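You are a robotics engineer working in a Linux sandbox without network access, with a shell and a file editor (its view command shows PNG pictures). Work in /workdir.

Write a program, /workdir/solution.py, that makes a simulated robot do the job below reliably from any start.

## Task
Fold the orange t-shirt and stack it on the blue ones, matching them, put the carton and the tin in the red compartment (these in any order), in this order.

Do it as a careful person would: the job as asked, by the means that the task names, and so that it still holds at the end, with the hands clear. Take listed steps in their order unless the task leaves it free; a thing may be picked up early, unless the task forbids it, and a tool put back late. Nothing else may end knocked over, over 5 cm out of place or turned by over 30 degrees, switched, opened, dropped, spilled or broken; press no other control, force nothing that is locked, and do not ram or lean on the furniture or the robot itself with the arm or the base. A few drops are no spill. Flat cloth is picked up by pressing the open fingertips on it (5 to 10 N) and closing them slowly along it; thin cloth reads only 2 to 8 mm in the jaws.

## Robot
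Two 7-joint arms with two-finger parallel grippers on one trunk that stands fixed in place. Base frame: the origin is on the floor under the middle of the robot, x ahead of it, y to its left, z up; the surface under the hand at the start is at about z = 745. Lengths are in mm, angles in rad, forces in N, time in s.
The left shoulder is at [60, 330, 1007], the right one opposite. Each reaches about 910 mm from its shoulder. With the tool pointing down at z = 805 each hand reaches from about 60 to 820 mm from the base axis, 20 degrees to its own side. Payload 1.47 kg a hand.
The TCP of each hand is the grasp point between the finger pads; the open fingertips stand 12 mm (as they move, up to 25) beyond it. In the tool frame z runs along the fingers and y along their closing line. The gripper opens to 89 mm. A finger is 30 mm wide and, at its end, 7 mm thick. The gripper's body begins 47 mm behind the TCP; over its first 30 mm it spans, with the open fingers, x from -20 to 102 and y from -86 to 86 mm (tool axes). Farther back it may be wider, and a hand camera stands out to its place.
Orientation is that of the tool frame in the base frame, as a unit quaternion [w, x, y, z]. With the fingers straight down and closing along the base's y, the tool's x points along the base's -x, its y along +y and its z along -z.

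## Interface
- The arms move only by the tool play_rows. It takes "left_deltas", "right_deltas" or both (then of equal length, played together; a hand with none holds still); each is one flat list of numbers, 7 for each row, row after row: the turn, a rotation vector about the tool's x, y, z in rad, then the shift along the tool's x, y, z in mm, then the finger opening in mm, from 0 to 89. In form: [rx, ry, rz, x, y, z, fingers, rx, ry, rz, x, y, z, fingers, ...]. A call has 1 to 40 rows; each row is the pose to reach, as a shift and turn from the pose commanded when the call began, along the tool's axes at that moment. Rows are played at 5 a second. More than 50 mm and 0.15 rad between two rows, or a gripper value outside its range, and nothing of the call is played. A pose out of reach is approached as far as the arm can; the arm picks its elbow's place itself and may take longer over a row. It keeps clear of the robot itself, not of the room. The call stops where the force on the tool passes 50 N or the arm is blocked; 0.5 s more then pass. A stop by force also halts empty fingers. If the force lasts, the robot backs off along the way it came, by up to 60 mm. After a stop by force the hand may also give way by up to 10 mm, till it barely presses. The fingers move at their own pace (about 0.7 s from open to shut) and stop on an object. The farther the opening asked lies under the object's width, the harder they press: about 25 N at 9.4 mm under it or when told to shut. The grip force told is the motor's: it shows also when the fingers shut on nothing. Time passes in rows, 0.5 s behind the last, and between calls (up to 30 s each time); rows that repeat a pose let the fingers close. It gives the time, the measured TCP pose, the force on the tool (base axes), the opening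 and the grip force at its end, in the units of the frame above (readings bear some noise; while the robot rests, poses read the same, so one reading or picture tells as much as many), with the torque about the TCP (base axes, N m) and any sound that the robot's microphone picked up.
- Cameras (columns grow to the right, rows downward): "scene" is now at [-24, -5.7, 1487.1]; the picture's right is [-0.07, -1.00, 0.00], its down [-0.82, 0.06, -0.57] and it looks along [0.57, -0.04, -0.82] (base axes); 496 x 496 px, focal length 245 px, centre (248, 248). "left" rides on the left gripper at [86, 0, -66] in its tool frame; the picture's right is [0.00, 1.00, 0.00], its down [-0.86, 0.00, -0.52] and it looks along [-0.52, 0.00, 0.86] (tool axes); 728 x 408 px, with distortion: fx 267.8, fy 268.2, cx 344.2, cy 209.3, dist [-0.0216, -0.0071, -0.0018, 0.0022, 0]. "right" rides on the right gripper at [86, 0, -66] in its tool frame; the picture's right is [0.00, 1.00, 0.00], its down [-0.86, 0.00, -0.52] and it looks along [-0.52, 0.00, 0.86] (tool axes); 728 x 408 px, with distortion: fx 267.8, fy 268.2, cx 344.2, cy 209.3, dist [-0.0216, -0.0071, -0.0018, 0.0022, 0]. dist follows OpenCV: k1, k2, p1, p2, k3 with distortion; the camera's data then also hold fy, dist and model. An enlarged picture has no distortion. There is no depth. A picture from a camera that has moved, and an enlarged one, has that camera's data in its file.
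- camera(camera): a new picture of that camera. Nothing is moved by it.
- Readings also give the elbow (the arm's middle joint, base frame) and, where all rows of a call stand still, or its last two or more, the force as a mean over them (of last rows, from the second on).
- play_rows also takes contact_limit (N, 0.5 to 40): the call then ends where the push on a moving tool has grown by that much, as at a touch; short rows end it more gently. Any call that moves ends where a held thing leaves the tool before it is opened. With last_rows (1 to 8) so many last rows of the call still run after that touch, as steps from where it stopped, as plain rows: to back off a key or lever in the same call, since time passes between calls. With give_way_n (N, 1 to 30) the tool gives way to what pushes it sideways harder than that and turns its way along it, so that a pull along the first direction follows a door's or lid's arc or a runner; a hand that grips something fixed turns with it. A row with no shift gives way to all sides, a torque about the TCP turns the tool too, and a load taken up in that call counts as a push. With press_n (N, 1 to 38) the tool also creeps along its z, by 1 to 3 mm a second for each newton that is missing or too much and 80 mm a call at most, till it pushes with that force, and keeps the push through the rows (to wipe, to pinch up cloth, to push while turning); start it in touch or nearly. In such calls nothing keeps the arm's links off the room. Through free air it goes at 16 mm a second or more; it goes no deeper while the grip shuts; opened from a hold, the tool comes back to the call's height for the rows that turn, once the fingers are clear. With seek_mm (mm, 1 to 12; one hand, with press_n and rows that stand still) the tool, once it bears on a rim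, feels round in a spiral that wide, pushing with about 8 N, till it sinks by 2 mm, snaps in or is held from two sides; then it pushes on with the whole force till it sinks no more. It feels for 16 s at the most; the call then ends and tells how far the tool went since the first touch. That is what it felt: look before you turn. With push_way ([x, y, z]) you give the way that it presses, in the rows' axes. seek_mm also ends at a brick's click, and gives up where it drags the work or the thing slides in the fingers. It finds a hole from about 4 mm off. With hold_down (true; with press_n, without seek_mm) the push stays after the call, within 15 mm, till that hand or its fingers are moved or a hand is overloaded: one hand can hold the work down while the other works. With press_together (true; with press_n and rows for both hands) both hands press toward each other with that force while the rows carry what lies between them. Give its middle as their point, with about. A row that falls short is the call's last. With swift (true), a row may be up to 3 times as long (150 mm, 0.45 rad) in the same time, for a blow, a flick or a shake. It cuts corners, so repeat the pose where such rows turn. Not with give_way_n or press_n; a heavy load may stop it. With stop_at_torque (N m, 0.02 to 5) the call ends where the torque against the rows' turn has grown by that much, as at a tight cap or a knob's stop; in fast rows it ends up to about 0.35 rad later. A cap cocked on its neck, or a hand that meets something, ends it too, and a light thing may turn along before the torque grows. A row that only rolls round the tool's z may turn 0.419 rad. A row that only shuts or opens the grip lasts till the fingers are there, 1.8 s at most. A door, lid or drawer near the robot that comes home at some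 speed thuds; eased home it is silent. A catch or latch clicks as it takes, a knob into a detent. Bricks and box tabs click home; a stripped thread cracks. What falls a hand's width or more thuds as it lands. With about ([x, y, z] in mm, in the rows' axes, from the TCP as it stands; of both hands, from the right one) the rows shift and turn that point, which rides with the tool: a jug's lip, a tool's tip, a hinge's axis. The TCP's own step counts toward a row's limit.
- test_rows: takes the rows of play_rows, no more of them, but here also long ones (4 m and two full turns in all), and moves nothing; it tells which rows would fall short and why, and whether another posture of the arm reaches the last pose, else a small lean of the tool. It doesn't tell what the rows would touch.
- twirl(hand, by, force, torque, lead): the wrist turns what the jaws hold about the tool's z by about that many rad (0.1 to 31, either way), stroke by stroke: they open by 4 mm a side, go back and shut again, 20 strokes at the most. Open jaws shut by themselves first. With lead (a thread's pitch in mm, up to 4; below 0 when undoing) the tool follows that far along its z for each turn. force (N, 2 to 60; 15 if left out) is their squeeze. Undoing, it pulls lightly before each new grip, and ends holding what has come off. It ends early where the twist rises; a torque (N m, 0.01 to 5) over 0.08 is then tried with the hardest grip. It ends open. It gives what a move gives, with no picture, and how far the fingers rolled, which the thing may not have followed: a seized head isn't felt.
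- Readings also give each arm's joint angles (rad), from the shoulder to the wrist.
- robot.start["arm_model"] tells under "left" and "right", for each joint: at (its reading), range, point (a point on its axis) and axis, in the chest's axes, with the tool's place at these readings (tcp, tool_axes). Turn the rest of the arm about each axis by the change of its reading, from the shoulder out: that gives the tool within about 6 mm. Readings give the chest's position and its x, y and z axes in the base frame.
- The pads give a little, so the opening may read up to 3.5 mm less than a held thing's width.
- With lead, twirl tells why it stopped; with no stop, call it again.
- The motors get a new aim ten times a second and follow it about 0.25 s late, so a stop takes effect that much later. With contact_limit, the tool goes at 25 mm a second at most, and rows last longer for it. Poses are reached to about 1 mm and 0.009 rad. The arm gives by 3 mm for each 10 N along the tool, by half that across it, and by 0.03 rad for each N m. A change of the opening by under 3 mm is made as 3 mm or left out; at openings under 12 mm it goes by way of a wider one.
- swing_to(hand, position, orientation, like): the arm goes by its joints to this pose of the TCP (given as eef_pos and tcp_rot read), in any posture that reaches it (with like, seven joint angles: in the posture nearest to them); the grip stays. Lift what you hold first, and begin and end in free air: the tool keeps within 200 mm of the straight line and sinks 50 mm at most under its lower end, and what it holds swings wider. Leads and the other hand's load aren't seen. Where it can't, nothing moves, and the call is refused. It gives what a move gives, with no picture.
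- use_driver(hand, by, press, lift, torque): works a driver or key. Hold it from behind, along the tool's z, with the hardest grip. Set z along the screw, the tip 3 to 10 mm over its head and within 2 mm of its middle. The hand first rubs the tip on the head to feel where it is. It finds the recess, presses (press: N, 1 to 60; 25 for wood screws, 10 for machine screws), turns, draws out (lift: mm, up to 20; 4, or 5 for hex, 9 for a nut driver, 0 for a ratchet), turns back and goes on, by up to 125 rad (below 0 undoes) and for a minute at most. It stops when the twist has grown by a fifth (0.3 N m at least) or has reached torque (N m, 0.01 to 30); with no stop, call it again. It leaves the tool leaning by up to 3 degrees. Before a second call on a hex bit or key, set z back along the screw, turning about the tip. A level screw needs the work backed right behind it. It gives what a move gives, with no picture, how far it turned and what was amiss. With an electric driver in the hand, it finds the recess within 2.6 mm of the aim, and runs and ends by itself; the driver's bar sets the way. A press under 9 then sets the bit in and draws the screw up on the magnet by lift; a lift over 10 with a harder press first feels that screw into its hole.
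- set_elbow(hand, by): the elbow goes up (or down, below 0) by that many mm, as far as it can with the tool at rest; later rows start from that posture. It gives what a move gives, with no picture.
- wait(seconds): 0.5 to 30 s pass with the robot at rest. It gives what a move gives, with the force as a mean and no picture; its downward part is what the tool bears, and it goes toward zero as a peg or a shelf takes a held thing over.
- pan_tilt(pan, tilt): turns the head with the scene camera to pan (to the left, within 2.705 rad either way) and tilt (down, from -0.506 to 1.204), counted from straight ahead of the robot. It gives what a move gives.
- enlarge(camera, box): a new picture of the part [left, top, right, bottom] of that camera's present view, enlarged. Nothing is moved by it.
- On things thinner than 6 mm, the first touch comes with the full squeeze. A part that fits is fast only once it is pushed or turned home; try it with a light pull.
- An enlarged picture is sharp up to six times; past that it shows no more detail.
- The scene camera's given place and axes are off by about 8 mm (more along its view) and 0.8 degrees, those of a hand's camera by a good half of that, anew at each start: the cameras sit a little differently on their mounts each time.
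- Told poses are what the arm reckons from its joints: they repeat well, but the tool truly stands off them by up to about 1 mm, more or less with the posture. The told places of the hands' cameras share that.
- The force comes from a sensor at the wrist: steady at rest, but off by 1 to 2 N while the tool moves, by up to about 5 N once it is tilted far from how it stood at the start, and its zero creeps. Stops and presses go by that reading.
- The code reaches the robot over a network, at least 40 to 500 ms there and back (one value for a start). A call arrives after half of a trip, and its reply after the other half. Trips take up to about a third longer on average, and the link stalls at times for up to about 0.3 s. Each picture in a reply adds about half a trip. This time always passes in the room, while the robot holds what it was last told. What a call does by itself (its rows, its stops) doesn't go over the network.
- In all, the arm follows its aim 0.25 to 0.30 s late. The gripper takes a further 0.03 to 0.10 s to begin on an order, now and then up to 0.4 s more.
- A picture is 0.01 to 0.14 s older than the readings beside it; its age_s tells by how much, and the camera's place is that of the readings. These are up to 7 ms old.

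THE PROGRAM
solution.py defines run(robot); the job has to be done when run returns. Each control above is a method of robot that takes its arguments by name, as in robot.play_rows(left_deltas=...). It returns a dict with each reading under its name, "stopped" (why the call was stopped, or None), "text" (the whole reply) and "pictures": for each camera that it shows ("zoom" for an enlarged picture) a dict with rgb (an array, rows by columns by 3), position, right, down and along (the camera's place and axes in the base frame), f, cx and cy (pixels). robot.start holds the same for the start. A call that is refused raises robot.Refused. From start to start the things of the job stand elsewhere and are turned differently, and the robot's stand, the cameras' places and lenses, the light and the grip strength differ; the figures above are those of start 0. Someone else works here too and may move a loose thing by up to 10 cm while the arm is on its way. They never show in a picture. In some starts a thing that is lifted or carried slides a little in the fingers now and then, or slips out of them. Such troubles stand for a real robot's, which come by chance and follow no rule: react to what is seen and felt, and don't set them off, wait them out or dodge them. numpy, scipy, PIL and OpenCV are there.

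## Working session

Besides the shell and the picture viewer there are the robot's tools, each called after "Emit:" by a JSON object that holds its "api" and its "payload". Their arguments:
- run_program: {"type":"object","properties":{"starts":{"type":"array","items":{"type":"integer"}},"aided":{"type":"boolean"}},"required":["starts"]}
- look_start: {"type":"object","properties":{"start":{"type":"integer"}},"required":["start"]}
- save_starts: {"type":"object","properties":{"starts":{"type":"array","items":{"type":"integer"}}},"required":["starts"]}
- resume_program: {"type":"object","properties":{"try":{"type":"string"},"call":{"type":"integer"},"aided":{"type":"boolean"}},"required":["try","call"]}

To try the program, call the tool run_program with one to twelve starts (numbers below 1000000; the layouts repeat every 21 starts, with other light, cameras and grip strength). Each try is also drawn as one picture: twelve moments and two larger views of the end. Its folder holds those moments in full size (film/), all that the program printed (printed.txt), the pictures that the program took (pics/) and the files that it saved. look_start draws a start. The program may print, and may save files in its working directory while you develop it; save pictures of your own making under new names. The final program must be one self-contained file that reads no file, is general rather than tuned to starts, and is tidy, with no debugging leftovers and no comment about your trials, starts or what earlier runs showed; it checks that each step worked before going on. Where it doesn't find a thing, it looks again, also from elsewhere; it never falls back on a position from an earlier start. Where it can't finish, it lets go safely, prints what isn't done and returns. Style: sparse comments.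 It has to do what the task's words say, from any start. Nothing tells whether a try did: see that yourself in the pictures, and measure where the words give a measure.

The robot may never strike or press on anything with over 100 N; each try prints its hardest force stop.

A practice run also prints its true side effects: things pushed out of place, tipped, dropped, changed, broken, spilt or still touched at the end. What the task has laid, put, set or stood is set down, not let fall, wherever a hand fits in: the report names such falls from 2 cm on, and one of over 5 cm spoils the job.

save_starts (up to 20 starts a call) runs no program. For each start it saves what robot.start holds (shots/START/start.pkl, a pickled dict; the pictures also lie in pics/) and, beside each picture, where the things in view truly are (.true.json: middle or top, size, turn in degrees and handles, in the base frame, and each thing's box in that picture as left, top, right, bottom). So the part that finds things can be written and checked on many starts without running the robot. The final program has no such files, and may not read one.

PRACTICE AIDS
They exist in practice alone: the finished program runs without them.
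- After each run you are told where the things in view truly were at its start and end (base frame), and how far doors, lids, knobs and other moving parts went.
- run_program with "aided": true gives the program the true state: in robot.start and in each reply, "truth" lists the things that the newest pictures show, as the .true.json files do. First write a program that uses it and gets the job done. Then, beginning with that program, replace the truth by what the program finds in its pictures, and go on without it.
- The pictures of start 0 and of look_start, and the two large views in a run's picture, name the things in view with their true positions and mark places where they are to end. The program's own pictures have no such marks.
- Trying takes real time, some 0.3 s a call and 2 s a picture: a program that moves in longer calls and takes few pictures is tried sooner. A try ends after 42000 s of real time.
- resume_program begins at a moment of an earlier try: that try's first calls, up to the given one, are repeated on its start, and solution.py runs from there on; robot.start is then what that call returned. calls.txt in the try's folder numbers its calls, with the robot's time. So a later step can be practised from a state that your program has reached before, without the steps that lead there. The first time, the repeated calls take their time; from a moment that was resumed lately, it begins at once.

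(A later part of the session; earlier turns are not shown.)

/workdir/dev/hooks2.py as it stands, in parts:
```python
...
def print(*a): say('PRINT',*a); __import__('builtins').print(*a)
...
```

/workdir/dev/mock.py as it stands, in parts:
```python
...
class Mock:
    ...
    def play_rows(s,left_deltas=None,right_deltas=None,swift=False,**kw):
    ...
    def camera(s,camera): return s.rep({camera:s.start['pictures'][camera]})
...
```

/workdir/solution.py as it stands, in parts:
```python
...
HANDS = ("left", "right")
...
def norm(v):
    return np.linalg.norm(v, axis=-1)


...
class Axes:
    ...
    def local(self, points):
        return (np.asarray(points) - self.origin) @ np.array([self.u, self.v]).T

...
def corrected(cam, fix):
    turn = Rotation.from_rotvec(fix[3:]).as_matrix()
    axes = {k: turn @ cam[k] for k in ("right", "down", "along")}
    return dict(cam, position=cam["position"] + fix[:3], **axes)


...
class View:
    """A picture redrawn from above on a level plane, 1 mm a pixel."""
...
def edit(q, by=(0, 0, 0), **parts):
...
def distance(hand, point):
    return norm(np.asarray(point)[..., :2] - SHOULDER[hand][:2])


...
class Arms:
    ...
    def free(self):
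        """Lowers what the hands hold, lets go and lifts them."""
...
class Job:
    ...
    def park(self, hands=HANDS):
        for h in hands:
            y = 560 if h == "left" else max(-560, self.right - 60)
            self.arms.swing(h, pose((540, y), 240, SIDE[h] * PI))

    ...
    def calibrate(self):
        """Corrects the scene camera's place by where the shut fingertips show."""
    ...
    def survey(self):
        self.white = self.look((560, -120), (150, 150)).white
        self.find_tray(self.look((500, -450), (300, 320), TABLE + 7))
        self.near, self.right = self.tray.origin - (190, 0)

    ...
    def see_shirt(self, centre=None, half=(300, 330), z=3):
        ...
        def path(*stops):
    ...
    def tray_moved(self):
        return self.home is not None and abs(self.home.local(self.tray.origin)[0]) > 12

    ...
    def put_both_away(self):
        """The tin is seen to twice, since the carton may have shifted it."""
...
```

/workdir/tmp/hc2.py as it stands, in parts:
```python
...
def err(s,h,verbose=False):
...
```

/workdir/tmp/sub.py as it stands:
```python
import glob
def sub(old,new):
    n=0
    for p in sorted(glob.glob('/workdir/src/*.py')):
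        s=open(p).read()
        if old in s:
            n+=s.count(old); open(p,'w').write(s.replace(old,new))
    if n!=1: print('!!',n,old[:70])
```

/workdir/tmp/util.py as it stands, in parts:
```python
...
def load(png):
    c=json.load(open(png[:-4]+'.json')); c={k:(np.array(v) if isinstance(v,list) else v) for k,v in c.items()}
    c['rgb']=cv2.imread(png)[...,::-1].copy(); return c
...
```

```bash
cd /workdir/tmp; cat > e.py <<'E'
from sub import sub
sub('''            q = arms.q[hand]
            way,''','''            q = edit(over, xy=arms.q[hand][:2])
            way,''')
E
python3 e.py; cd ..; cat src/*.py > solution.py; cd tmp; cat > hc3.py <<'E'
import sys; sys.path.insert(0,'..')
import solution as S, os
from util import *
from hc2 import err
R=np.array([(0,1,0),(-0.857,0,-0.515),(-0.515,0,0.857)])
E={'felt':[], 'tin':[], 'carton':[]}
for s in (245,255,253,250,241,243,252,247,284,235,249,251):
    T={t['name']:t for t in json.load(open(f'../shots/{s}/pics/000_scene.true.json'))['things']}
    M={h:err(s,h) for h in S.HANDS}; done=set(); out=[]
    for p in sorted(glob.glob(f'../runs/034_start{s}/pics/*_zoom.png')):
        c=load(p)
        if c['position'][2]>1300: continue
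        rot=np.array([c['right'],c['down'],c['along']]).T@R
        cam=c.get('camera')
        for name,tn,z,key in (('felt','red compartment',752,'top'),('tin','tin',771,'centre'),('carton','carton',771,'centre')):
            if name in done or tn not in T: continue
            t=np.array(T[tn][key][:2])
            if S.norm(t-c['position'][:2])>(200 if name=='felt' else 40): continue
            h='right' if name=='felt' or (S.distance('right',t)<=600 and t[1]<=110) else 'left'
            f={'felt':S.find_felt,**S.FIND}[name]; res=[]
            for cc in (c,S.corrected(c,(M[h]@rot.T).ravel())):
                b=f(S.View(cc,t,(150,190),z)); res.append(None if b is None else b.centre-t)
            if res[0] is None or res[1] is None: continue
            done.add(name); out.append(f'{name}/{h[0]} {res[0].round()} -> {res[1].round()}'); E[name].append(np.r_[res[0],res[1]])
    print(s,' | '.join(out))
for n,e in E.items():
    e=np.array(e); e=e[abs(e).max(1)<20]; print(n,len(e),e.mean(0).round(1),e.std(0).round(1))
E
python3 hc3.py
```

```text
245 felt/r [-5. 12.] -> [-3.  2.] | tin/l [ 4. -9.] -> [ 4. -3.] | carton/l [ 4. -8.] -> [ 4. -2.]
255 felt/r [-3. -2.] -> [-3.  1.] | tin/l [-6.  1.] -> [0. 2.] | carton/l [-8.  1.] -> [-1.  3.]
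253 felt/r [9. 9.] -> [3. 5.] | tin/l [1. 0.] -> [1. 1.] | carton/l [1. 1.] -> [1. 2.]
250 felt/r [ 0. -7.] -> [-8. -5.] | tin/r [ 3. -5.] -> [-4. -3.] | carton/r [ 3. -4.] -> [-3. -3.]
241 felt/r [-2. -0.] -> [-2.  4.] | tin/l [ 1. -4.] -> [-1. -0.] | carton/l [ 1. -3.] -> [-1.  1.]
243 felt/r [-4. -1.] -> [-4.  0.] | tin/l [1. 3.] -> [-2.  2.] | carton/l [1. 3.] -> [-2.  2.]
252 felt/r [-3. -2.] -> [-5.  0.] | tin/l [-1. -3.] -> [-2. -1.] | carton/l [-2. -2.] -> [-2. -1.]
247 felt/r [-4.  4.] -> [-2.  2.] | tin/l [-1. -2.] -> [-1. -1.] | carton/l [-2. -0.] -> [-2. -0.]
284 felt/r [ 2. -4.] -> [-2. -3.] | tin/l [-2.  1.] -> [ 2. -1.] | carton/l [-2.  2.] -> [2. 0.]
235 felt/r [-5. -4.] -> [-4.  0.] | tin/l [-2. -1.] -> [-2.  1.] | carton/l [-2. -1.] -> [-3.  1.]
249 felt/r [-1. -1.] -> [-6.  1.] | tin/l [ 0. -5.] -> [-1. -3.] | carton/l [-0. -3.] -> [-2. -2.]
251 felt/r [-6.  7.] -> [1. 4.] | tin/l [-1.  1.] -> [4. 0.] | carton/l [-2. -1.] -> [ 3. -1.]
felt 12 [-2.   0.9 -2.8  1. ] [4.  5.7 2.7 2.8]
tin 12 [-0.2 -1.9 -0.1 -0.5] [2.5 3.2 2.4 1.7]
carton 12 [-0.5 -1.4 -0.5  0. ] [3.  2.9 2.2 1.7]
```

```bash
cd /workdir/tmp; cat > e.py <<'E'
from sub import sub
sub('''    def tray_moved(self):
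        return self.home is not None and abs(self.home.local(self.tray.origin)[0]) > 12
''','''    def tray_moved(self, by):
        return self.home is not None and abs(self.home.local(self.tray.origin)[0]) > by
''')
sub('''            if self.tray_moved():
''','''            if self.tray_moved(12):
''')
sub('''    if job.tray_moved():
''','''    if job.tray_moved(30):
''')
E
python3 e.py; cd ..; cat src/*.py > dev/tidy_6.py
cat > dev/s3.py <<'E'

class Wrap3(Wrap):
    def __init__(s, r):
        s.r = r; s.Refused = r.Refused; s.truth = {}
        rep = r.play_rows(left_deltas=[0,0,0,0,0,0,89]*5, right_deltas=[0,0,0,0,0,0,89]*5)
        s.start = {**rep, "pictures": {c: r.camera(camera=c)["pictures"][c] for c in ("scene", "left", "right")}}

def run(robot):
    w = Wrap3(robot); job = Job(w); print({h: m[0].round(1) for h, m in job.mount.items()})
    if not CORRECT:
        job.mount = {h: np.zeros((2, 3)) for h in HANDS}
    job.arms.free(); job.calibrate(); job.survey(); job.see_shirt()
    job.put_both_away(); job.park(); print(job.put)
E
(cat src/*.py dev/stage.py dev/s3.py; echo "CORRECT = False") > solution.py
```

```text
(no output)
```

Emit:
{"api": "resume_program", "payload": {"try": "034_start245", "call": 203}}

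```text
start 245: the program ran to its end; ended at 549 s after 94 calls; force stops 0; side effects: none; picture: runs/036_start245/film.png
truly, at the start (base frame, mm): orange t-shirt middle [713.0, 245.0, 777.0], its own corners (two of the hem, then the upper outer ends) [[633.0, 248.0, 746.0], [707.0, 249.0, 746.0], [753.0, 142.0, 746.0], [665.0, 327.0, 746.0]], the middle of its top edge [794.0, 214.0, 750.0], 20% lying open; carton middle [460.0, 168.0, 757.0], turned 36.0 degrees; red compartment top [614.0, -529.0, 750.0], turned -89.0 degrees; tin middle [350.0, 233.0, 758.0], turned -106.0 degrees
truly, at the end (base frame, mm): orange t-shirt middle [431.0, -501.0, 804.0], its own corners (two of the hem, then the upper outer ends) [[497.0, -502.0, 800.0], [505.0, -545.0, 799.0], [480.0, -463.0, 804.0], [497.0, -547.0, 807.0]], the middle of its top edge [546.0, -492.0, 793.0], 29% lying open; carton middle [608.0, -453.0, 762.0], turned 90.0 degrees; red compartment top [618.0, -517.0, 750.0], turned -90.0 degrees; tin middle [611.0, -564.0, 763.0], turned -78.0 degrees; folded blue t-shirt middle [438.0, -517.0, 781.0], turned -90.0 degrees; gift tray middle [484.0, -517.0, 756.0], turned -90.0 degrees; folded blue t-shirt middle [444.0, -518.0, 760.0], turned -90.0 degrees
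{'left': array([-0.7, -8.7, -4.7]), 'right': array([ 0.9, 11.5, -2.5])}
   play_rows stopped in row 6 (right hand): the force on the tool changed by as muc 
   play_rows stopped in row 9 (right hand): the force on the tool changed by as muc 
{'carton': np.float64(62.16816263127856), 'tin': np.float64(-47.77940800287845)}
```

```bash
cd /workdir; cat src/*.py > solution.py; cmp solution.py dev/tidy_6.py && echo same; awk 'length>130' solution.py; python3 -m pyflakes solution.py 2>&1 | head; python3 -c "import solution"; diff dev/tidy_5.py solution.py | grep -c '^[<>]'; uptime; nproc
```

```text
same
python3.13: No module named pyflakes
72
 01:11:52 up 1 day,  8:28,  0 users,  load average: 0.07, 0.02, 0.00
2
```

Emit:
{"api": "run_program", "payload": {"starts": [266,254,257,258,259,260,261,244,246,248,256,262]}}

```text
start 266: the program crashed; ended at 40 s after 23 calls; force stops 0; side effects: none; picture: runs/037_start266/film.png
truly, at the start (base frame, mm): orange t-shirt middle [713.0, 245.0, 777.0], its own corners (two of the hem, then the upper outer ends) [[633.0, 248.0, 746.0], [706.0, 249.0, 746.0], [753.0, 142.0, 746.0], [665.0, 327.0, 746.0]], the middle of its top edge [794.0, 215.0, 750.0], 20% lying open; carton middle [460.0, 168.0, 757.0], turned 36.0 degrees; red compartment top [614.0, -529.0, 750.0], turned -89.0 degrees; tin middle [350.0, 233.0, 758.0], turned -106.0 degrees
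truly, at the end (base frame, mm): orange t-shirt middle [713.0, 245.0, 777.0], its own corners (two of the hem, then the upper outer ends) [[633.0, 248.0, 746.0], [706.0, 249.0, 746.0], [753.0, 142.0, 746.0], [665.0, 327.0, 746.0]], the middle of its top edge [794.0, 215.0, 750.0], 20% lying open; carton middle [460.0, 168.0, 757.0], turned 36.0 degrees; red compartment top [614.0, -529.0, 750.0], turned -89.0 degrees; tin middle [350.0, 233.0, 758.0], turned -106.0 degrees; folded blue t-shirt middle [434.0, -531.0, 781.0], turned -89.0 degrees; gift tray middle [480.0, -531.0, 756.0], turned -89.0 degrees; folded blue t-shirt middle [441.0, -532.0, 760.0], turned -89.0 degrees
Traceback (most recent call last):
  File "solution.py", line 1276, in run
    job.fold_and_stack()
    ~~~~~~~~~~~~~~~~~~^^
  File "solution.py", line 1082, in fold_and_stack
    axes = self.spread(attempt)
  File "solution.py", line 929, in spread
    by_tray = self.tray_moved() or self.on_tray(shirt.line, -10).any()
              ~~~~~~~~~~~~~~~^^
TypeError: Job.tray_moved() missing 1 required positional argument: 'by'

start 254: the program crashed; ended at 41 s after 23 calls; force stops 0; side effects: none; picture: runs/037_start254/film.png
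truly, at the start (base frame, mm): orange t-shirt middle [735.0, 321.0, 777.0], its own corners (two of the hem, then the upper outer ends) [[658.0, 304.0, 746.0], [728.0, 323.0, 746.0], [800.0, 231.0, 746.0], [669.0, 388.0, 746.0]], the middle of its top edge [822.0, 311.0, 750.0], 21% lying open; carton middle [470.0, 251.0, 757.0], turned -170.0 degrees; red compartment top [607.0, -425.0, 750.0], turned -90.0 degrees; tin middle [384.0, 328.0, 758.0], turned -70.0 degrees
truly, at the end (base frame, mm): orange t-shirt middle [735.0, 321.0, 777.0], its own corners (two of the hem, then the upper outer ends) [[658.0, 304.0, 746.0], [728.0, 323.0, 746.0], [800.0, 231.0, 746.0], [669.0, 388.0, 746.0]], the middle of its top edge [822.0, 311.0, 750.0], 21% lying open; carton middle [470.0, 251.0, 757.0], turned -170.0 degrees; red compartment top [607.0, -425.0, 750.0], turned -90.0 degrees; tin middle [384.0, 328.0, 758.0], turned -70.0 degrees; folded blue t-shirt middle [427.0, -425.0, 781.0], turned -90.0 degrees; gift tray middle [473.0, -425.0, 756.0], turned -90.0 degrees; folded blue t-shirt middle [432.0, -426.0, 760.0], turned -90.0 degrees
Traceback (most recent call last):
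  File "solution.py", line 1276, in run
    job.fold_and_stack()
    ~~~~~~~~~~~~~~~~~~^^
  File "solution.py", line 1082, in fold_and_stack
    axes = self.spread(attempt)
  File "solution.py", line 929, in spread
    by_tray = self.tray_moved() or self.on_tray(shirt.line, -10).any()
              ~~~~~~~~~~~~~~~^^
TypeError: Job.tray_moved() missing 1 required positional argument: 'by'

start 257: the program crashed; ended at 47 s after 28 calls; force stops 0; side effects: none; picture: runs/037_start257/film.png
truly, at the start (base frame, mm): orange t-shirt middle [663.0, 222.0, 777.0], its own corners (two of the hem, then the upper outer ends) [[588.0, 248.0, 746.0], [658.0, 227.0, 746.0], [671.0, 111.0, 746.0], [642.0, 314.0, 746.0]], the middle of its top edge [732.0, 169.0, 750.0], 20% lying open; carton middle [435.0, 224.0, 757.0], turned 93.0 degrees; red compartment top [570.0, -489.0, 750.0], turned -92.0 degrees; tin middle [283.0, 269.0, 758.0], turned -94.0 degrees; folded blue t-shirt middle [391.0, -482.0, 781.0], turned -92.0 degrees; folded blue t-shirt middle [395.0, -485.0, 760.0], turned -92.0 degrees; gift tray middle [437.0, -484.0, 756.0], turned -92.0 degrees
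truly, at the end (base frame, mm): orange t-shirt middle [663.0, 222.0, 777.0], its own corners (two of the hem, then the upper outer ends) [[588.0, 248.0, 746.0], [658.0, 227.0, 746.0], [671.0, 111.0, 746.0], [642.0, 314.0, 746.0]], the middle of its top edge [732.0, 169.0, 750.0], 20% lying open; carton middle [435.0, 224.0, 757.0], turned 93.0 degrees; red compartment top [570.0, -489.0, 750.0], turned -92.0 degrees; tin middle [283.0, 269.0, 758.0], turned -94.0 degrees; folded blue t-shirt middle [391.0, -482.0, 781.0], turned -92.0 degrees; gift tray middle [437.0, -484.0, 756.0], turned -92.0 degrees; folded blue t-shirt middle [395.0, -485.0, 760.0], turned -92.0 degrees
Traceback (most recent call last):
  File "solution.py", line 1276, in run
    job.fold_and_stack()
    ~~~~~~~~~~~~~~~~~~^^
  File "solution.py", line 1082, in fold_and_stack
    axes = self.spread(attempt)
  File "solution.py", line 929, in spread
    by_tray = self.tray_moved() or self.on_tray(shirt.line, -10).any()
              ~~~~~~~~~~~~~~~^^
TypeError: Job.tray_moved() missing 1 required positional argument: 'by'

start 258: the program crashed; ended at 37 s after 23 calls; force stops 0; side effects: none; picture: runs/037_start258/film.png
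truly, at the start (base frame, mm): orange t-shirt middle [653.0, 277.0, 777.0], its own corners (two of the hem, then the upper outer ends) [[577.0, 300.0, 746.0], [648.0, 282.0, 746.0], [666.0, 167.0, 746.0], [628.0, 368.0, 746.0]], the middle of its top edge [724.0, 227.0, 750.0], 20% lying open; carton middle [432.0, 264.0, 757.0], turned -21.0 degrees; red compartment top [571.0, -478.0, 750.0], turned -91.0 degrees; tin middle [334.0, 256.0, 758.0], turned -97.0 degrees
truly, at the end (base frame, mm): orange t-shirt middle [653.0, 277.0, 777.0], its own corners (two of the hem, then the upper outer ends) [[577.0, 300.0, 746.0], [648.0, 282.0, 746.0], [666.0, 167.0, 746.0], [628.0, 368.0, 746.0]], the middle of its top edge [724.0, 227.0, 750.0], 20% lying open; carton middle [432.0, 264.0, 757.0], turned -21.0 degrees; red compartment top [571.0, -478.0, 750.0], turned -91.0 degrees; tin middle [334.0, 256.0, 758.0], turned -97.0 degrees; folded blue t-shirt middle [391.0, -475.0, 781.0], turned -91.0 degrees; gift tray middle [437.0, -476.0, 756.0], turned -91.0 degrees; folded blue t-shirt middle [396.0, -477.0, 760.0], turned -91.0 degrees
Traceback (most recent call last):
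  File "solution.py", line 1276, in run
    job.fold_and_stack()
    ~~~~~~~~~~~~~~~~~~^^
  File "solution.py", line 1082, in fold_and_stack
    axes = self.spread(attempt)
  File "solution.py", line 929, in spread
    by_tray = self.tray_moved() or self.on_tray(shirt.line, -10).any()
              ~~~~~~~~~~~~~~~^^
TypeError: Job.tray_moved() missing 1 required positional argument: 'by'

start 259: the program crashed; ended at 36 s after 23 calls; force stops 0; side effects: none; picture: runs/037_start259/film.png
truly, at the start (base frame, mm): orange t-shirt middle [723.0, 288.0, 777.0], its own corners (two of the hem, then the upper outer ends) [[644.0, 277.0, 746.0], [716.0, 291.0, 746.0], [780.0, 193.0, 746.0], [662.0, 360.0, 746.0]], the middle of its top edge [809.0, 272.0, 750.0], 20% lying open; carton middle [486.0, 326.0, 757.0], turned -70.0 degrees; red compartment top [611.0, -451.0, 750.0], turned -99.0 degrees; tin middle [377.0, 308.0, 758.0], turned -98.0 degrees
truly, at the end (base frame, mm): orange t-shirt middle [723.0, 288.0, 777.0], its own corners (two of the hem, then the upper outer ends) [[644.0, 277.0, 746.0], [716.0, 291.0, 746.0], [780.0, 193.0, 746.0], [662.0, 360.0, 746.0]], the middle of its top edge [809.0, 272.0, 750.0], 20% lying open; carton middle [486.0, 326.0, 757.0], turned -70.0 degrees; red compartment top [611.0, -451.0, 750.0], turned -99.0 degrees; tin middle [377.0, 308.0, 758.0], turned -98.0 degrees; folded blue t-shirt middle [433.0, -423.0, 781.0], turned -99.0 degrees; gift tray middle [479.0, -430.0, 756.0], turned -99.0 degrees; folded blue t-shirt middle [437.0, -431.0, 760.0], turned -99.0 degrees
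Traceback (most recent call last):
  File "solution.py", line 1276, in run
    job.fold_and_stack()
    ~~~~~~~~~~~~~~~~~~^^
  File "solution.py", line 1082, in fold_and_stack
    axes = self.spread(attempt)
  File "solution.py", line 929, in spread
    by_tray = self.tray_moved() or self.on_tray(shirt.line, -10).any()
              ~~~~~~~~~~~~~~~^^
TypeError: Job.tray_moved() missing 1 required positional argument: 'by'

start 260: the program crashed; ended at 38 s after 23 calls; force stops 0; side effects: none; picture: runs/037_start260/film.png
truly, at the start (base frame, mm): orange t-shirt middle [703.0, 184.0, 777.0], its own corners (two of the hem, then the upper outer ends) [[624.0, 172.0, 746.0], [696.0, 187.0, 746.0], [761.0, 90.0, 746.0], [641.0, 256.0, 746.0]], the middle of its top edge [789.0, 169.0, 750.0], 21% lying open; carton middle [437.0, 217.0, 757.0], turned 93.0 degrees; red compartment top [634.0, -534.0, 750.0], turned -91.0 degrees; tin middle [358.0, 211.0, 758.0], turned -62.0 degrees
truly, at the end (base frame, mm): orange t-shirt middle [703.0, 184.0, 777.0], its own corners (two of the hem, then the upper outer ends) [[624.0, 172.0, 746.0], [696.0, 187.0, 746.0], [761.0, 90.0, 746.0], [641.0, 256.0, 746.0]], the middle of its top edge [789.0, 169.0, 750.0], 21% lying open; carton middle [437.0, 217.0, 757.0], turned 93.0 degrees; red compartment top [634.0, -534.0, 750.0], turned -91.0 degrees; tin middle [358.0, 211.0, 758.0], turned -62.0 degrees; folded blue t-shirt middle [454.0, -529.0, 781.0], turned -91.0 degrees; gift tray middle [500.0, -530.0, 756.0], turned -91.0 degrees; folded blue t-shirt middle [458.0, -531.0, 760.0], turned -91.0 degrees
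Traceback (most recent call last):
  File "solution.py", line 1276, in run
    job.fold_and_stack()
    ~~~~~~~~~~~~~~~~~~^^
  File "solution.py", line 1082, in fold_and_stack
    axes = self.spread(attempt)
  File "solution.py", line 929, in spread
    by_tray = self.tray_moved() or self.on_tray(shirt.line, -10).any()
              ~~~~~~~~~~~~~~~^^
TypeError: Job.tray_moved() missing 1 required positional argument: 'by'

start 261: the program crashed; ended at 41 s after 23 calls; force stops 0; side effects: none; picture: runs/037_start261/film.png
truly, at the start (base frame, mm): orange t-shirt middle [698.0, 376.0, 777.0], its own corners (two of the hem, then the upper outer ends) [[627.0, 340.0, 746.0], [690.0, 376.0, 746.0], [783.0, 306.0, 746.0], [616.0, 424.0, 746.0]], the middle of its top edge [784.0, 390.0, 750.0], 20% lying open; carton middle [442.0, 365.0, 757.0], turned -70.0 degrees; red compartment top [628.0, -432.0, 750.0], turned -91.0 degrees; tin middle [312.0, 289.0, 758.0], turned -107.0 degrees
truly, at the end (base frame, mm): orange t-shirt middle [698.0, 376.0, 777.0], its own corners (two of the hem, then the upper outer ends) [[627.0, 340.0, 746.0], [690.0, 376.0, 746.0], [783.0, 306.0, 746.0], [616.0, 424.0, 746.0]], the middle of its top edge [784.0, 390.0, 750.0], 20% lying open; carton middle [442.0, 365.0, 757.0], turned -70.0 degrees; red compartment top [628.0, -432.0, 750.0], turned -91.0 degrees; tin middle [312.0, 289.0, 758.0], turned -107.0 degrees; folded blue t-shirt middle [448.0, -429.0, 781.0], turned -91.0 degrees; gift tray middle [494.0, -430.0, 756.0], turned -91.0 degrees; folded blue t-shirt middle [453.0, -431.0, 760.0], turned -91.0 degrees
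Traceback (most recent call last):
  File "solution.py", line 1276, in run
    job.fold_and_stack()
    ~~~~~~~~~~~~~~~~~~^^
  File "solution.py", line 1082, in fold_and_stack
    axes = self.spread(attempt)
  File "solution.py", line 929, in spread
    by_tray = self.tray_moved() or self.on_tray(shirt.line, -10).any()
              ~~~~~~~~~~~~~~~^^
TypeError: Job.tray_moved() missing 1 required positional argument: 'by'

start 244: the program crashed; ended at 43 s after 23 calls; force stops 0; side effects: none; picture: runs/037_start244/film.png
truly, at the start (base frame, mm): orange t-shirt middle [665.0, 196.0, 777.0], its own corners (two of the hem, then the upper outer ends) [[587.0, 180.0, 746.0], [658.0, 198.0, 746.0], [727.0, 105.0, 746.0], [599.0, 265.0, 746.0]], the middle of its top edge [751.0, 185.0, 750.0], 20% lying open; carton middle [388.0, 197.0, 757.0], turned -138.0 degrees; red compartment top [577.0, -470.0, 750.0], turned -89.0 degrees; tin middle [298.0, 256.0, 758.0], turned -98.0 degrees; folded blue t-shirt middle [398.0, -473.0, 781.0], turned -89.0 degrees; folded blue t-shirt middle [404.0, -473.0, 760.0], turned -89.0 degrees; gift tray middle [443.0, -472.0, 756.0], turned -89.0 degrees
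truly, at the end (base frame, mm): orange t-shirt middle [665.0, 196.0, 777.0], its own corners (two of the hem, then the upper outer ends) [[587.0, 180.0, 746.0], [658.0, 198.0, 746.0], [727.0, 105.0, 746.0], [599.0, 265.0, 746.0]], the middle of its top edge [751.0, 185.0, 750.0], 20% lying open; carton middle [388.0, 197.0, 757.0], turned -138.0 degrees; red compartment top [577.0, -470.0, 750.0], turned -89.0 degrees; tin middle [298.0, 256.0, 758.0], turned -98.0 degrees; folded blue t-shirt middle [398.0, -473.0, 781.0], turned -89.0 degrees; gift tray middle [443.0, -472.0, 756.0], turned -89.0 degrees; folded blue t-shirt middle [404.0, -473.0, 760.0], turned -89.0 degrees
Traceback (most recent call last):
  File "solution.py", line 1276, in run
    job.fold_and_stack()
    ~~~~~~~~~~~~~~~~~~^^
  File "solution.py", line 1082, in fold_and_stack
    axes = self.spread(attempt)
  File "solution.py", line 929, in spread
    by_tray = self.tray_moved() or self.on_tray(shirt.line, -10).any()
              ~~~~~~~~~~~~~~~^^
TypeError: Job.tray_moved() missing 1 required positional argument: 'by'

start 246: the program crashed; ended at 47 s after 28 calls; force stops 0; side effects: none; picture: runs/037_start246/film.png
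truly, at the start (base frame, mm): orange t-shirt middle [672.0, 324.0, 777.0], its own corners (two of the hem, then the upper outer ends) [[592.0, 328.0, 746.0], [666.0, 328.0, 746.0], [711.0, 221.0, 746.0], [625.0, 407.0, 746.0]], the middle of its top edge [753.0, 293.0, 750.0], 20% lying open; carton middle [431.0, 332.0, 757.0], turned -17.0 degrees; red compartment top [562.0, -391.0, 750.0], turned -93.0 degrees; tin middle [328.0, 305.0, 758.0], turned -105.0 degrees
truly, at the end (base frame, mm): orange t-shirt middle [672.0, 324.0, 777.0], its own corners (two of the hem, then the upper outer ends) [[592.0, 328.0, 746.0], [666.0, 328.0, 746.0], [711.0, 221.0, 746.0], [625.0, 407.0, 746.0]], the middle of its top edge [753.0, 293.0, 750.0], 20% lying open; carton middle [431.0, 332.0, 757.0], turned -17.0 degrees; red compartment top [562.0, -391.0, 750.0], turned -93.0 degrees; tin middle [328.0, 305.0, 758.0], turned -105.0 degrees; folded blue t-shirt middle [383.0, -382.0, 781.0], turned -93.0 degrees; gift tray middle [428.0, -384.0, 756.0], turned -93.0 degrees; folded blue t-shirt middle [387.0, -385.0, 760.0], turned -93.0 degrees
Traceback (most recent call last):
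  File "solution.py", line 1276, in run
    job.fold_and_stack()
    ~~~~~~~~~~~~~~~~~~^^
  File "solution.py", line 1082, in fold_and_stack
    axes = self.spread(attempt)
  File "solution.py", line 929, in spread
    by_tray = self.tray_moved() or self.on_tray(shirt.line, -10).any()
              ~~~~~~~~~~~~~~~^^
TypeError: Job.tray_moved() missing 1 required positional argument: 'by'

start 248: the program crashed; ended at 43 s after 23 calls; force stops 0; side effects: none; picture: runs/037_start248/film.png
truly, at the start (base frame, mm): orange t-shirt middle [697.0, 306.0, 777.0], its own corners (two of the hem, then the upper outer ends) [[618.0, 318.0, 746.0], [691.0, 310.0, 746.0], [724.0, 198.0, 746.0], [660.0, 393.0, 746.0]], the middle of its top edge [774.0, 266.0, 750.0], 20% lying open; carton middle [509.0, 294.0, 757.0], turned 113.0 degrees; red compartment top [657.0, -475.0, 750.0], turned -90.0 degrees; tin middle [363.0, 240.0, 758.0], turned -91.0 degrees
truly, at the end (base frame, mm): orange t-shirt middle [697.0, 306.0, 777.0], its own corners (two of the hem, then the upper outer ends) [[618.0, 318.0, 746.0], [691.0, 310.0, 746.0], [724.0, 198.0, 746.0], [660.0, 393.0, 746.0]], the middle of its top edge [774.0, 266.0, 750.0], 20% lying open; carton middle [509.0, 294.0, 757.0], turned 113.0 degrees; red compartment top [657.0, -475.0, 750.0], turned -90.0 degrees; tin middle [363.0, 240.0, 758.0], turned -91.0 degrees; folded blue t-shirt middle [477.0, -475.0, 781.0], turned -90.0 degrees; folded blue t-shirt middle [483.0, -476.0, 760.0], turned -90.0 degrees; gift tray middle [523.0, -475.0, 756.0], turned -90.0 degrees
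Traceback (most recent call last):
  File "solution.py", line 1276, in run
    job.fold_and_stack()
    ~~~~~~~~~~~~~~~~~~^^
  File "solution.py", line 1082, in fold_and_stack
    axes = self.spread(attempt)
  File "solution.py", line 929, in spread
    by_tray = self.tray_moved() or self.on_tray(shirt.line, -10).any()
              ~~~~~~~~~~~~~~~^^
TypeError: Job.tray_moved() missing 1 required positional argument: 'by'

start 256: the program crashed; ended at 42 s after 28 calls; force stops 0; side effects: none; picture: runs/037_start256/film.png
truly, at the start (base frame, mm): orange t-shirt middle [694.0, 264.0, 777.0], its own corners (two of the hem, then the upper outer ends) [[615.0, 260.0, 746.0], [687.0, 268.0, 746.0], [743.0, 165.0, 746.0], [639.0, 342.0, 746.0]], the middle of its top edge [778.0, 241.0, 750.0], 21% lying open; carton middle [505.0, 174.0, 757.0], turned 158.0 degrees; red compartment top [670.0, -536.0, 750.0], turned -92.0 degrees; tin middle [373.0, 223.0, 758.0], turned -80.0 degrees
truly, at the end (base frame, mm): orange t-shirt middle [694.0, 264.0, 777.0], its own corners (two of the hem, then the upper outer ends) [[615.0, 260.0, 746.0], [687.0, 268.0, 746.0], [743.0, 165.0, 746.0], [639.0, 342.0, 746.0]], the middle of its top edge [778.0, 241.0, 750.0], 21% lying open; carton middle [505.0, 174.0, 757.0], turned 158.0 degrees; red compartment top [670.0, -536.0, 750.0], turned -92.0 degrees; tin middle [373.0, 223.0, 758.0], turned -80.0 degrees; folded blue t-shirt middle [490.0, -530.0, 781.0], turned -92.0 degrees; folded blue t-shirt middle [495.0, -533.0, 760.0], turned -92.0 degrees; gift tray middle [536.0, -532.0, 756.0], turned -92.0 degrees
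Traceback (most recent call last):
  File "solution.py", line 1276, in run
    job.fold_and_stack()
    ~~~~~~~~~~~~~~~~~~^^
  File "solution.py", line 1082, in fold_and_stack
    axes = self.spread(attempt)
  File "solution.py", line 929, in spread
    by_tray = self.tray_moved() or self.on_tray(shirt.line, -10).any()
              ~~~~~~~~~~~~~~~^^
TypeError: Job.tray_moved() missing 1 required positional argument: 'by'

start 262: the program crashed; ended at 46 s after 23 calls; force stops 0; side effects: none; picture: runs/037_start262/film.png
truly, at the start (base frame, mm): orange t-shirt middle [668.0, 290.0, 777.0], its own corners (two of the hem, then the upper outer ends) [[592.0, 313.0, 746.0], [663.0, 295.0, 746.0], [679.0, 180.0, 746.0], [644.0, 381.0, 746.0]], the middle of its top edge [739.0, 239.0, 750.0], 21% lying open; carton middle [408.0, 244.0, 757.0], turned -95.0 degrees; red compartment top [557.0, -475.0, 750.0], turned -90.0 degrees; tin middle [325.0, 260.0, 758.0], turned -56.0 degrees
truly, at the end (base frame, mm): orange t-shirt middle [668.0, 290.0, 777.0], its own corners (two of the hem, then the upper outer ends) [[592.0, 313.0, 746.0], [663.0, 295.0, 746.0], [679.0, 180.0, 746.0], [644.0, 381.0, 746.0]], the middle of its top edge [739.0, 239.0, 750.0], 21% lying open; carton middle [408.0, 244.0, 757.0], turned -95.0 degrees; red compartment top [557.0, -475.0, 750.0], turned -90.0 degrees; tin middle [325.0, 260.0, 758.0], turned -56.0 degrees; folded blue t-shirt middle [377.0, -475.0, 781.0], turned -90.0 degrees; gift tray middle [423.0, -475.0, 756.0], turned -90.0 degrees; folded blue t-shirt middle [382.0, -476.0, 760.0], turned -90.0 degrees
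Traceback (most recent call last):
  File "solution.py", line 1276, in run
    job.fold_and_stack()
    ~~~~~~~~~~~~~~~~~~^^
  File "solution.py", line 1082, in fold_and_stack
    axes = self.spread(attempt)
  File "solution.py", line 929, in spread
    by_tray = self.tray_moved() or self.on_tray(shirt.line, -10).any()
              ~~~~~~~~~~~~~~~^^
TypeError: Job.tray_moved() missing 1 required positional argument: 'by'
```

```bash
cd /workdir/tmp; cat > e.py <<'E'
from sub import sub
sub('def tray_moved(self, by):','def tray_moved(self, by=12):')
sub('self.tray_moved(12)','self.tray_moved()')
sub('job.tray_moved(30)','job.tray_moved(by=30)')
E
python3 e.py; cd ..; cat src/*.py > solution.py; cp solution.py dev/tidy_6.py; grep -n "tray_moved\|finger_offset\|find_fingertip\|camera_error" solution.py
cat > tmp/arity.py <<'E'
import ast,sys,inspect,builtins,symtable
sys.path.insert(0,'/workdir'); import solution as S
src=open('/workdir/solution.py').read(); tree=ast.parse(src)
meth={}
for c in (S.Axes,S.View,S.Box,S.Shirt,S.Arms,S.Job):
    for n,f in vars(c).items():
        if n!='__init__' and (inspect.isfunction(f) or isinstance(f,staticmethod)): meth.setdefault(n,[]).append((getattr(c,n),not isinstance(f,staticmethod)))
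bad=n=0
for c in ast.walk(tree):
    if isinstance(c,ast.Attribute) and isinstance(c.value,ast.Name) and c.value.id in('self','job','arms') and isinstance(c.ctx,ast.Load):
        if c.attr not in meth and not any(isinstance(d,ast.Attribute) and d.attr==c.attr and isinstance(d.ctx,ast.Store) for d in ast.walk(tree)): print('attr?',c.lineno,c.attr); bad+=1
    if not isinstance(c,ast.Call) or any(isinstance(a,ast.Starred) for a in c.args): continue
    if isinstance(c.func,ast.Attribute): cand=meth.get(c.func.attr,[])
    elif isinstance(c.func,ast.Name) and getattr(getattr(S,c.func.id,None),'__module__','')=='solution' and not c.func.id in('Trouble','Crowded'): cand=[(getattr(S,c.func.id),False)]
    else: cand=[]
    ok=not cand
    for f,slf in cand:
        try: inspect.signature(f).bind(*[0]*(len(c.args)+slf),**{k.arg:0 for k in c.keywords if k.arg}); ok=True
        except TypeError: pass
    n+=bool(cand)
    if not ok: print('arity?',c.lineno,ast.unparse(c)[:80]); bad+=1
def walk(t):
    global bad
    for s in t.get_symbols():
        if s.is_global() and s.is_referenced() and not hasattr(S,s.get_name()) and not hasattr(builtins,s.get_name()): print('name?',s.get_name()); bad+=1
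    for k in t.get_children(): walk(k)
walk(symtable.symtable(src,'s','exec')); print(n,'calls checked,',bad,'doubtful')
E
python3 tmp/arity.py; cat tmp/dry.py; cat dev/hooks2.py | head -60
```

```text
171:def find_fingertip(cam, tip, rot, thick):
194:def camera_error(tips, shift, turn):
707:        return camera_error([(cam, p, find_fingertip(cam, p, rot, 7)) for p in tips], 5, 0.007).reshape(2, 3) @ rot
722:                seen.append((cam, tip, find_fingertip(cam, tip, rot, 12)))
724:        self.fix = camera_error(seen, 7, 0.011)
929:        by_tray = self.tray_moved() or self.on_tray(shirt.line, -10).any()
1023:    def tray_moved(self, by=12):
1028:            if self.tray_moved():
1290:    if job.tray_moved(by=30):
arity? 93 np.stack([cam['cx'] + cam['f'] * (d @ cam['right']) / depth, cam['cy'] + cam['f'
arity? 159 np.stack([np.interp(steps, along, line[:, i]) for i in (0, 1)], -1)
arity? 113 np.stack([self.corner[0] - rows, self.corner[1] - cols, np.full(rows.shape, z)],
arity? 778 np.stack(np.meshgrid(self.near + np.arange(0, 330, 8), np.arange(-480, 200, 8)),
name? h
642 calls checked, 5 doubtful
import sys,os,importlib; sys.path[:0]=['/workdir','/workdir/dev']
from mock2 import Mock2; import solution as S, numpy as np
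for n in map(int,sys.argv[1].split(',')):
    importlib.reload(S)
    if os.path.exists('notes.txt'): os.remove('notes.txt')
    m=Mock2(n,S); f=S.Job.choose_site; m.sites=[]
    def g(s,*a): m.sites.append(f(s,*a)); return m.sites[-1]
    S.Job.choose_site=g; leans=[]; p=S.Arms.pinch
    def pinch(s,spots,*a,**k):
        r=p(s,spots,*a,**k); leans.append('/'.join('%.2f,%.2f'%(abs(s.q[h][4:6]@spots[h][1]),abs(s.q[h][4:6]@S.left_of(spots[h][1]))) for h in spots).replace('0.00,0.00','-').replace('0.','.')+(' c%d'%S.clearance(s.q) if len(spots)>1 and S.clearance(s.q)<200 else '')); return r
    S.Arms.pinch=pinch; pl=S.Arms.play; low=[]
    def play(s,rows,**k):
        if len(rows)>1:
            c=min(S.clearance(dict(left=a,right=b)) for a,b in zip(rows['left'],rows['right']))
            if c<145: low.append((len(S.LOG),round(c)))
        return pl(s,rows,**k)
    S.Arms.play=play
    S.run(m); t=open('notes.txt').read()
    print(n,m.st['t'],[l[5:] for l in t.split('\n') if l.startswith('site')],' | '.join(leans),low,[l for l in t.split('\n') if l.startswith(('PRINT',))],t[t.index('Traceback'):][-700:] if 'Traceback' in t else '')

# ---- development hooks
import pickle, time, traceback, sys
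LOG=[]; T0=time.time(); VIEWS=[]; P={}; JOB=[]
def stack_names():
    f=sys._getframe(2); st=[]
    while f and f.f_code.co_name not in('run','_run'):
        if f.f_code.co_name not in('play','go','w','<lambda>','<genexpr>','fold_and_stack'): st.append(f.f_code.co_name)
        f=f.f_back
    return st[::-1]
_call=Arms.call
TAG=['']
def call(s,name,**a):
    TAG[0]=next(t for k,t in TAGS if k in '/'.join(stack_names()))
    try: r=_call(s,name,**a)
    except s.robot.Refused as e: say('REFUSED',name,e); raise
    st=stack_names(); LOG.append(('',r if name=='enlarge' else {k:v for k,v in r.items() if k!='pictures'}))
    l=s.last; I=lambda v:np.round(v).astype(int).tolist()
    say(len(LOG),name[:5],'/'.join(st),'t',l['t'],'real %.0f'%(time.time()-T0),*[(h[0],I(np.array(l[h+'_eef_pos'])),l[h+'_wrist_force'],l[h+'_grip_width']) for h in HANDS],[k[:5]+str(v) for k,v in r.items() if 'reach' in k] or '',r.get('stopped') or '',r.get('sound') or '')
    return r
Arms.call=call
TAGS=[('see_things','small'),('see_bundle','half'),('stack/see_stacked','top'),('see_stacked','end'),('home_in','thing'),('locate','seek'),('put_away/from_above','in'),('slide_tray','slid'),('fetch_pile','pile'),('drag_out','dragged'),('shake_out','shaken'),('hang_by_tips','laid'),('hang_by_hem','flat'),('spread','heap'),('first_side','side1'),('second_side','side2'),('','tray')]
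_view=View.__init__
def view_init(s,*a,**k):
    _view(s,*a,**k); st='/'.join(stack_names()); VIEWS.append((next(t for k,t in TAGS if k in st),s.corner,s.white,s.rgb))
View.__init__=view_init
def watch(cls,name,label,keys):
    fn=getattr(cls,name)
    def w(*a,**k):
        seen={}
        def prof(f,ev,arg):
            if ev=='return' and f.f_code is fn.__code__: seen.update(f.f_locals)
        old=sys.getprofile(); sys.setprofile(prof)
        try: r=fn(*a,**k)
        finally: sys.setprofile(old)
        out=[]
        for e in keys.split(';'):
            try: out.append(np.round(eval(e,{**globals(),**seen}),3 if 'crea' in e or 'fill' in e else 1 if 'misfit' in e else 0).tolist())
            except Exception as x: out.append('?')
        say(label,'ok' if r else 'NO',*[str(o).replace('.0,',',').replace('.0]',']').replace(' ','') for o in out]); return r
    setattr(cls,name,w)
watch(Shirt,'flat_axes','flat','int(self.face_up);misfit;u;v;[waist.min(),waist.max()];creases')
watch(Shirt,'folded_axes','side','int(self.face_up);misfit;axes.local(collar);[folded.min(),folded.max()];[other.min(),other.max()];hem;self.reaches(axes,-1,50,230)[::2]')
watch(Shirt,'bundle_axes','bundle','int(self.face_up);[width,length];box.fill;guess.local(self.line).min(0);guess.local(self.line).max(0)')
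watch(Shirt,'hem','hem','int(self.face_up);norm(a-b)')
_init=Job.__init__
def init(s,r): _init(s,r); JOB.append(s)
Job.__init__=init
def print(*a): say('PRINT',*a); __import__('builtins').print(*a)
import builtins
def say(*a):
    with open("notes.txt","a") as f: builtins.print(*a,file=f)
_run=run
def variant(robot): pass
def run(robot):
    try: variant(robot); _run(robot)
    except Exception: say(traceback.format_exc()); builtins.print('crash')
    finally:
        j=JOB[0]; pickle.dump(LOG,open('log.pkl','wb')); pickle.dump((VIEWS,j.fix),open('views.pkl','wb'))
        say('fix',j.fix.round(3).tolist(),'tray',j.tray and (j.tray.origin,j.tray.v))
```

```bash
cd /workdir; python3 - <<'E'
import symtable
src=open('solution.py').read()
def walk(t):
    for s in t.get_symbols():
        if s.get_name()=='h' and s.is_global(): print(t.get_name(),t.get_lineno())
    for k in t.get_children(): walk(k)
walk(symtable.symtable(src,'s','exec'))
E
cat src/*.py dev/hooks2.py > solution.py; cd tmp; timeout 500 python3 dry.py 0,3 2>&1 | cut -c1-700; tail -3 notes.txt | cut -c1-200; cd ..; cat src/*.py > solution.py; cmp solution.py dev/tidy_6.py && echo tidy; diff dev/tidy_5.py solution.py
```

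```text
top 0
Not done: putting the tray back in its place.
0 248.7 [] - | -/- | -/- | .00,.02/- c176 | -/- | .00,.26/.00,.26 c153 | .00,.24/.00,.24 c168 [(64, 145), (82, 133)] ['PRINT Not done: putting the tray back in its place.'] 
Leaving the tin: the tin does not get into the red compartment
Leaving the carton: the carton is not in sight
Leaving the tin: the tin does not get into the red compartment
Not done: putting the carton in the red compartment.
Not done: putting the tin in the red compartment.
Not done: putting the tray back in its place.
3 464.1 [] .06,.13 | -/- | -/- | .00,.02/- c182 | -/- | .00,.26/.00,.26 c151 | .00,.24/.00,.24 c168 [(82, 131)] ['PRINT Leaving the tin: the tin does not get into the red compartment', 'PRINT Leaving the carton: the carton is not in sight', 'PRINT Leaving the tin: the tin does not get into the red compartment', 'PRINT Not done: putting the carton in the red compartment.', 'PRINT Not done: putting the tin in the red compartment.', 'PRINT Not done: putting the tray back in its place.'] 
PRINT Not done: putting the tin in the red compartment.
PRINT Not done: putting the tray back in its place.
fix [0.0, 0.0, 0.0, 0.0, 0.0, 0.0] tray (array([ 472.75525936, -229.01076705]), array([ 0.99908941, -0.04266567]))
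tidy
171,172c171,172
< def finger_offset(cam, tip, rot):
<     """Where the shut fingertips show in a picture, against where they should; and how well they match."""
---
> def find_fingertip(cam, tip, rot, thick):
>     """Where a fingertip shows in a picture, near where it should; or None."""
174c174
<         box = [tip + rot @ [i * (15 + margin), j * (6 + margin), z]
---
>         box = [tip + rot @ [i * (15 + margin), j * (thick / 2 + margin), z]
183c183
<         return np.zeros(2), 0
---
>         return None
190c190,203
<     return np.array([col - span, row - span], float), score.max()
---
>     if score.max() > 0.6:
>         return project(cam, tip) + (col - span, row - span)
> 
> 
> def camera_error(tips, shift, turn):
>     """The shift and turn of a camera, of about the given sizes, that put fingertips where its pictures show them."""
>     seen = [(cam, tip, uv) for cam, tip, uv in tips if uv is not None]
>     scale = np.repeat([shift, turn], 3)
> 
>     def misfit(fix):
>         errors = [(project(corrected(cam, fix), tip) - uv) * norm(tip - cam["position"]) / cam["f"] for cam, tip, uv in seen]
>         return np.concatenate([*errors, fix / scale])
> 
>     return least_squares(misfit, np.zeros(6), loss="soft_l1", f_scale=2, x_scale=scale).x
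644a658
>         self.mount = {h: self.mount_error(h, self.tidy(robot.start["pictures"][h])) for h in HANDS}
686c700,707
<         return View(self.enlarge(hand, cam, xy, half, z), xy, half, z)
---
>         fix = (self.mount[hand] @ rot.T).ravel()
>         return View(corrected(self.enlarge(hand, corrected(cam, fix), xy, half, z), fix), xy, half, z)
> 
>     def mount_error(self, hand, cam):
>         """How a hand's camera is shifted and turned, in the tool's axes, by where the open fingertips show."""
>         tip, rot = self.arms.measured(hand)
>         tips = [tip + rot @ (0, side * (self.arms.width(hand) + 7) / 2, 12 - TIP) for side in (1, -1)]
>         return camera_error([(cam, p, find_fingertip(cam, p, rot, 7)) for p in tips], 5, 0.007).reshape(2, 3) @ rot
693c714
<             if len(seen) >= 6:
---
>             if sum(uv is not None for *_, uv in seen) >= 6:
701,703c722
<                 offset, score = finger_offset(cam, tip, rot)
<                 if score > 0.6:
<                     seen.append((cam, tip, project(cam, tip) + offset))
---
>                 seen.append((cam, tip, find_fingertip(cam, tip, rot, 12)))
705,710c724
< 
<         def misfit(fix):
<             errors = [(project(corrected(cam, fix), tip) - uv) * norm(tip - cam["position"]) / cam["f"] for cam, tip, uv in seen]
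<             return np.concatenate([*errors, fix[:3] / 7, fix[3:] / 0.011])
< 
<         self.fix = least_squares(misfit, np.zeros(6), loss="soft_l1", f_scale=2, x_scale=[7] * 3 + [0.011] * 3).x
---
>         self.fix = camera_error(seen, 7, 0.011)
1009,1010c1023,1024
<     def tray_moved(self):
<         return self.home is not None and abs(self.home.local(self.tray.origin)[0]) > 12
---
>     def tray_moved(self, by=12):
>         return self.home is not None and abs(self.home.local(self.tray.origin)[0]) > by
1137a1152,1161
>     def straddle(self, hand, over, height):
>         """Lowers the open jaws round a thing. If a finger lands on it, they are tried a little aside."""
>         arms = self.arms
>         for aside in (0, 7, -7):
>             q = edit(over, by=(*aside * left_of(heading(over[3])), 0), height=40)
>             arms.go({hand: [edit(arms.q[hand], height=40), q]})
>             if not arms.go({hand: edit(q, height=height)}, step=8, contact_limit=5):
>                 return True
>         return False
> 
1164,1165c1188,1189
<         q = self.home_in(hand, name, xy)
<         if q is None:
---
>         over = self.home_in(hand, name, xy)
>         if over is None:
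1167,1168c1191,1192
<         arms.go({hand: edit(q, height=40)})
<         if not arms.go({hand: edit(q, height=low)}, step=8, contact_limit=5):
---
>         if self.straddle(hand, over, low):
>             q = edit(over, xy=arms.q[hand][:2])
1266c1290
<     if job.tray_moved():
---
>     if job.tray_moved(by=30):
```

```bash
cd /workdir; cat dev/tidy_5.py dev/hooks2.py > solution.py; cd tmp; timeout 500 python3 dry.py 0,3 2>&1 | cut -c1-130; cd ..; cat src/*.py > solution.py; cmp solution.py dev/tidy_6.py && echo tidy
```

```text
0 240.4 [] - | -/- | -/- | .00,.02/- c176 | -/- | .00,.26/.00,.26 c153 | .00,.24/.00,.24 c168 [(64, 145), (82, 133)] [] 
3 239.2 [] .06,.13 | -/- | -/- | .00,.02/- c182 | -/- | .00,.26/.00,.26 c151 | .00,.24/.00,.24 c168 [(82, 131)] [] 
tidy
```

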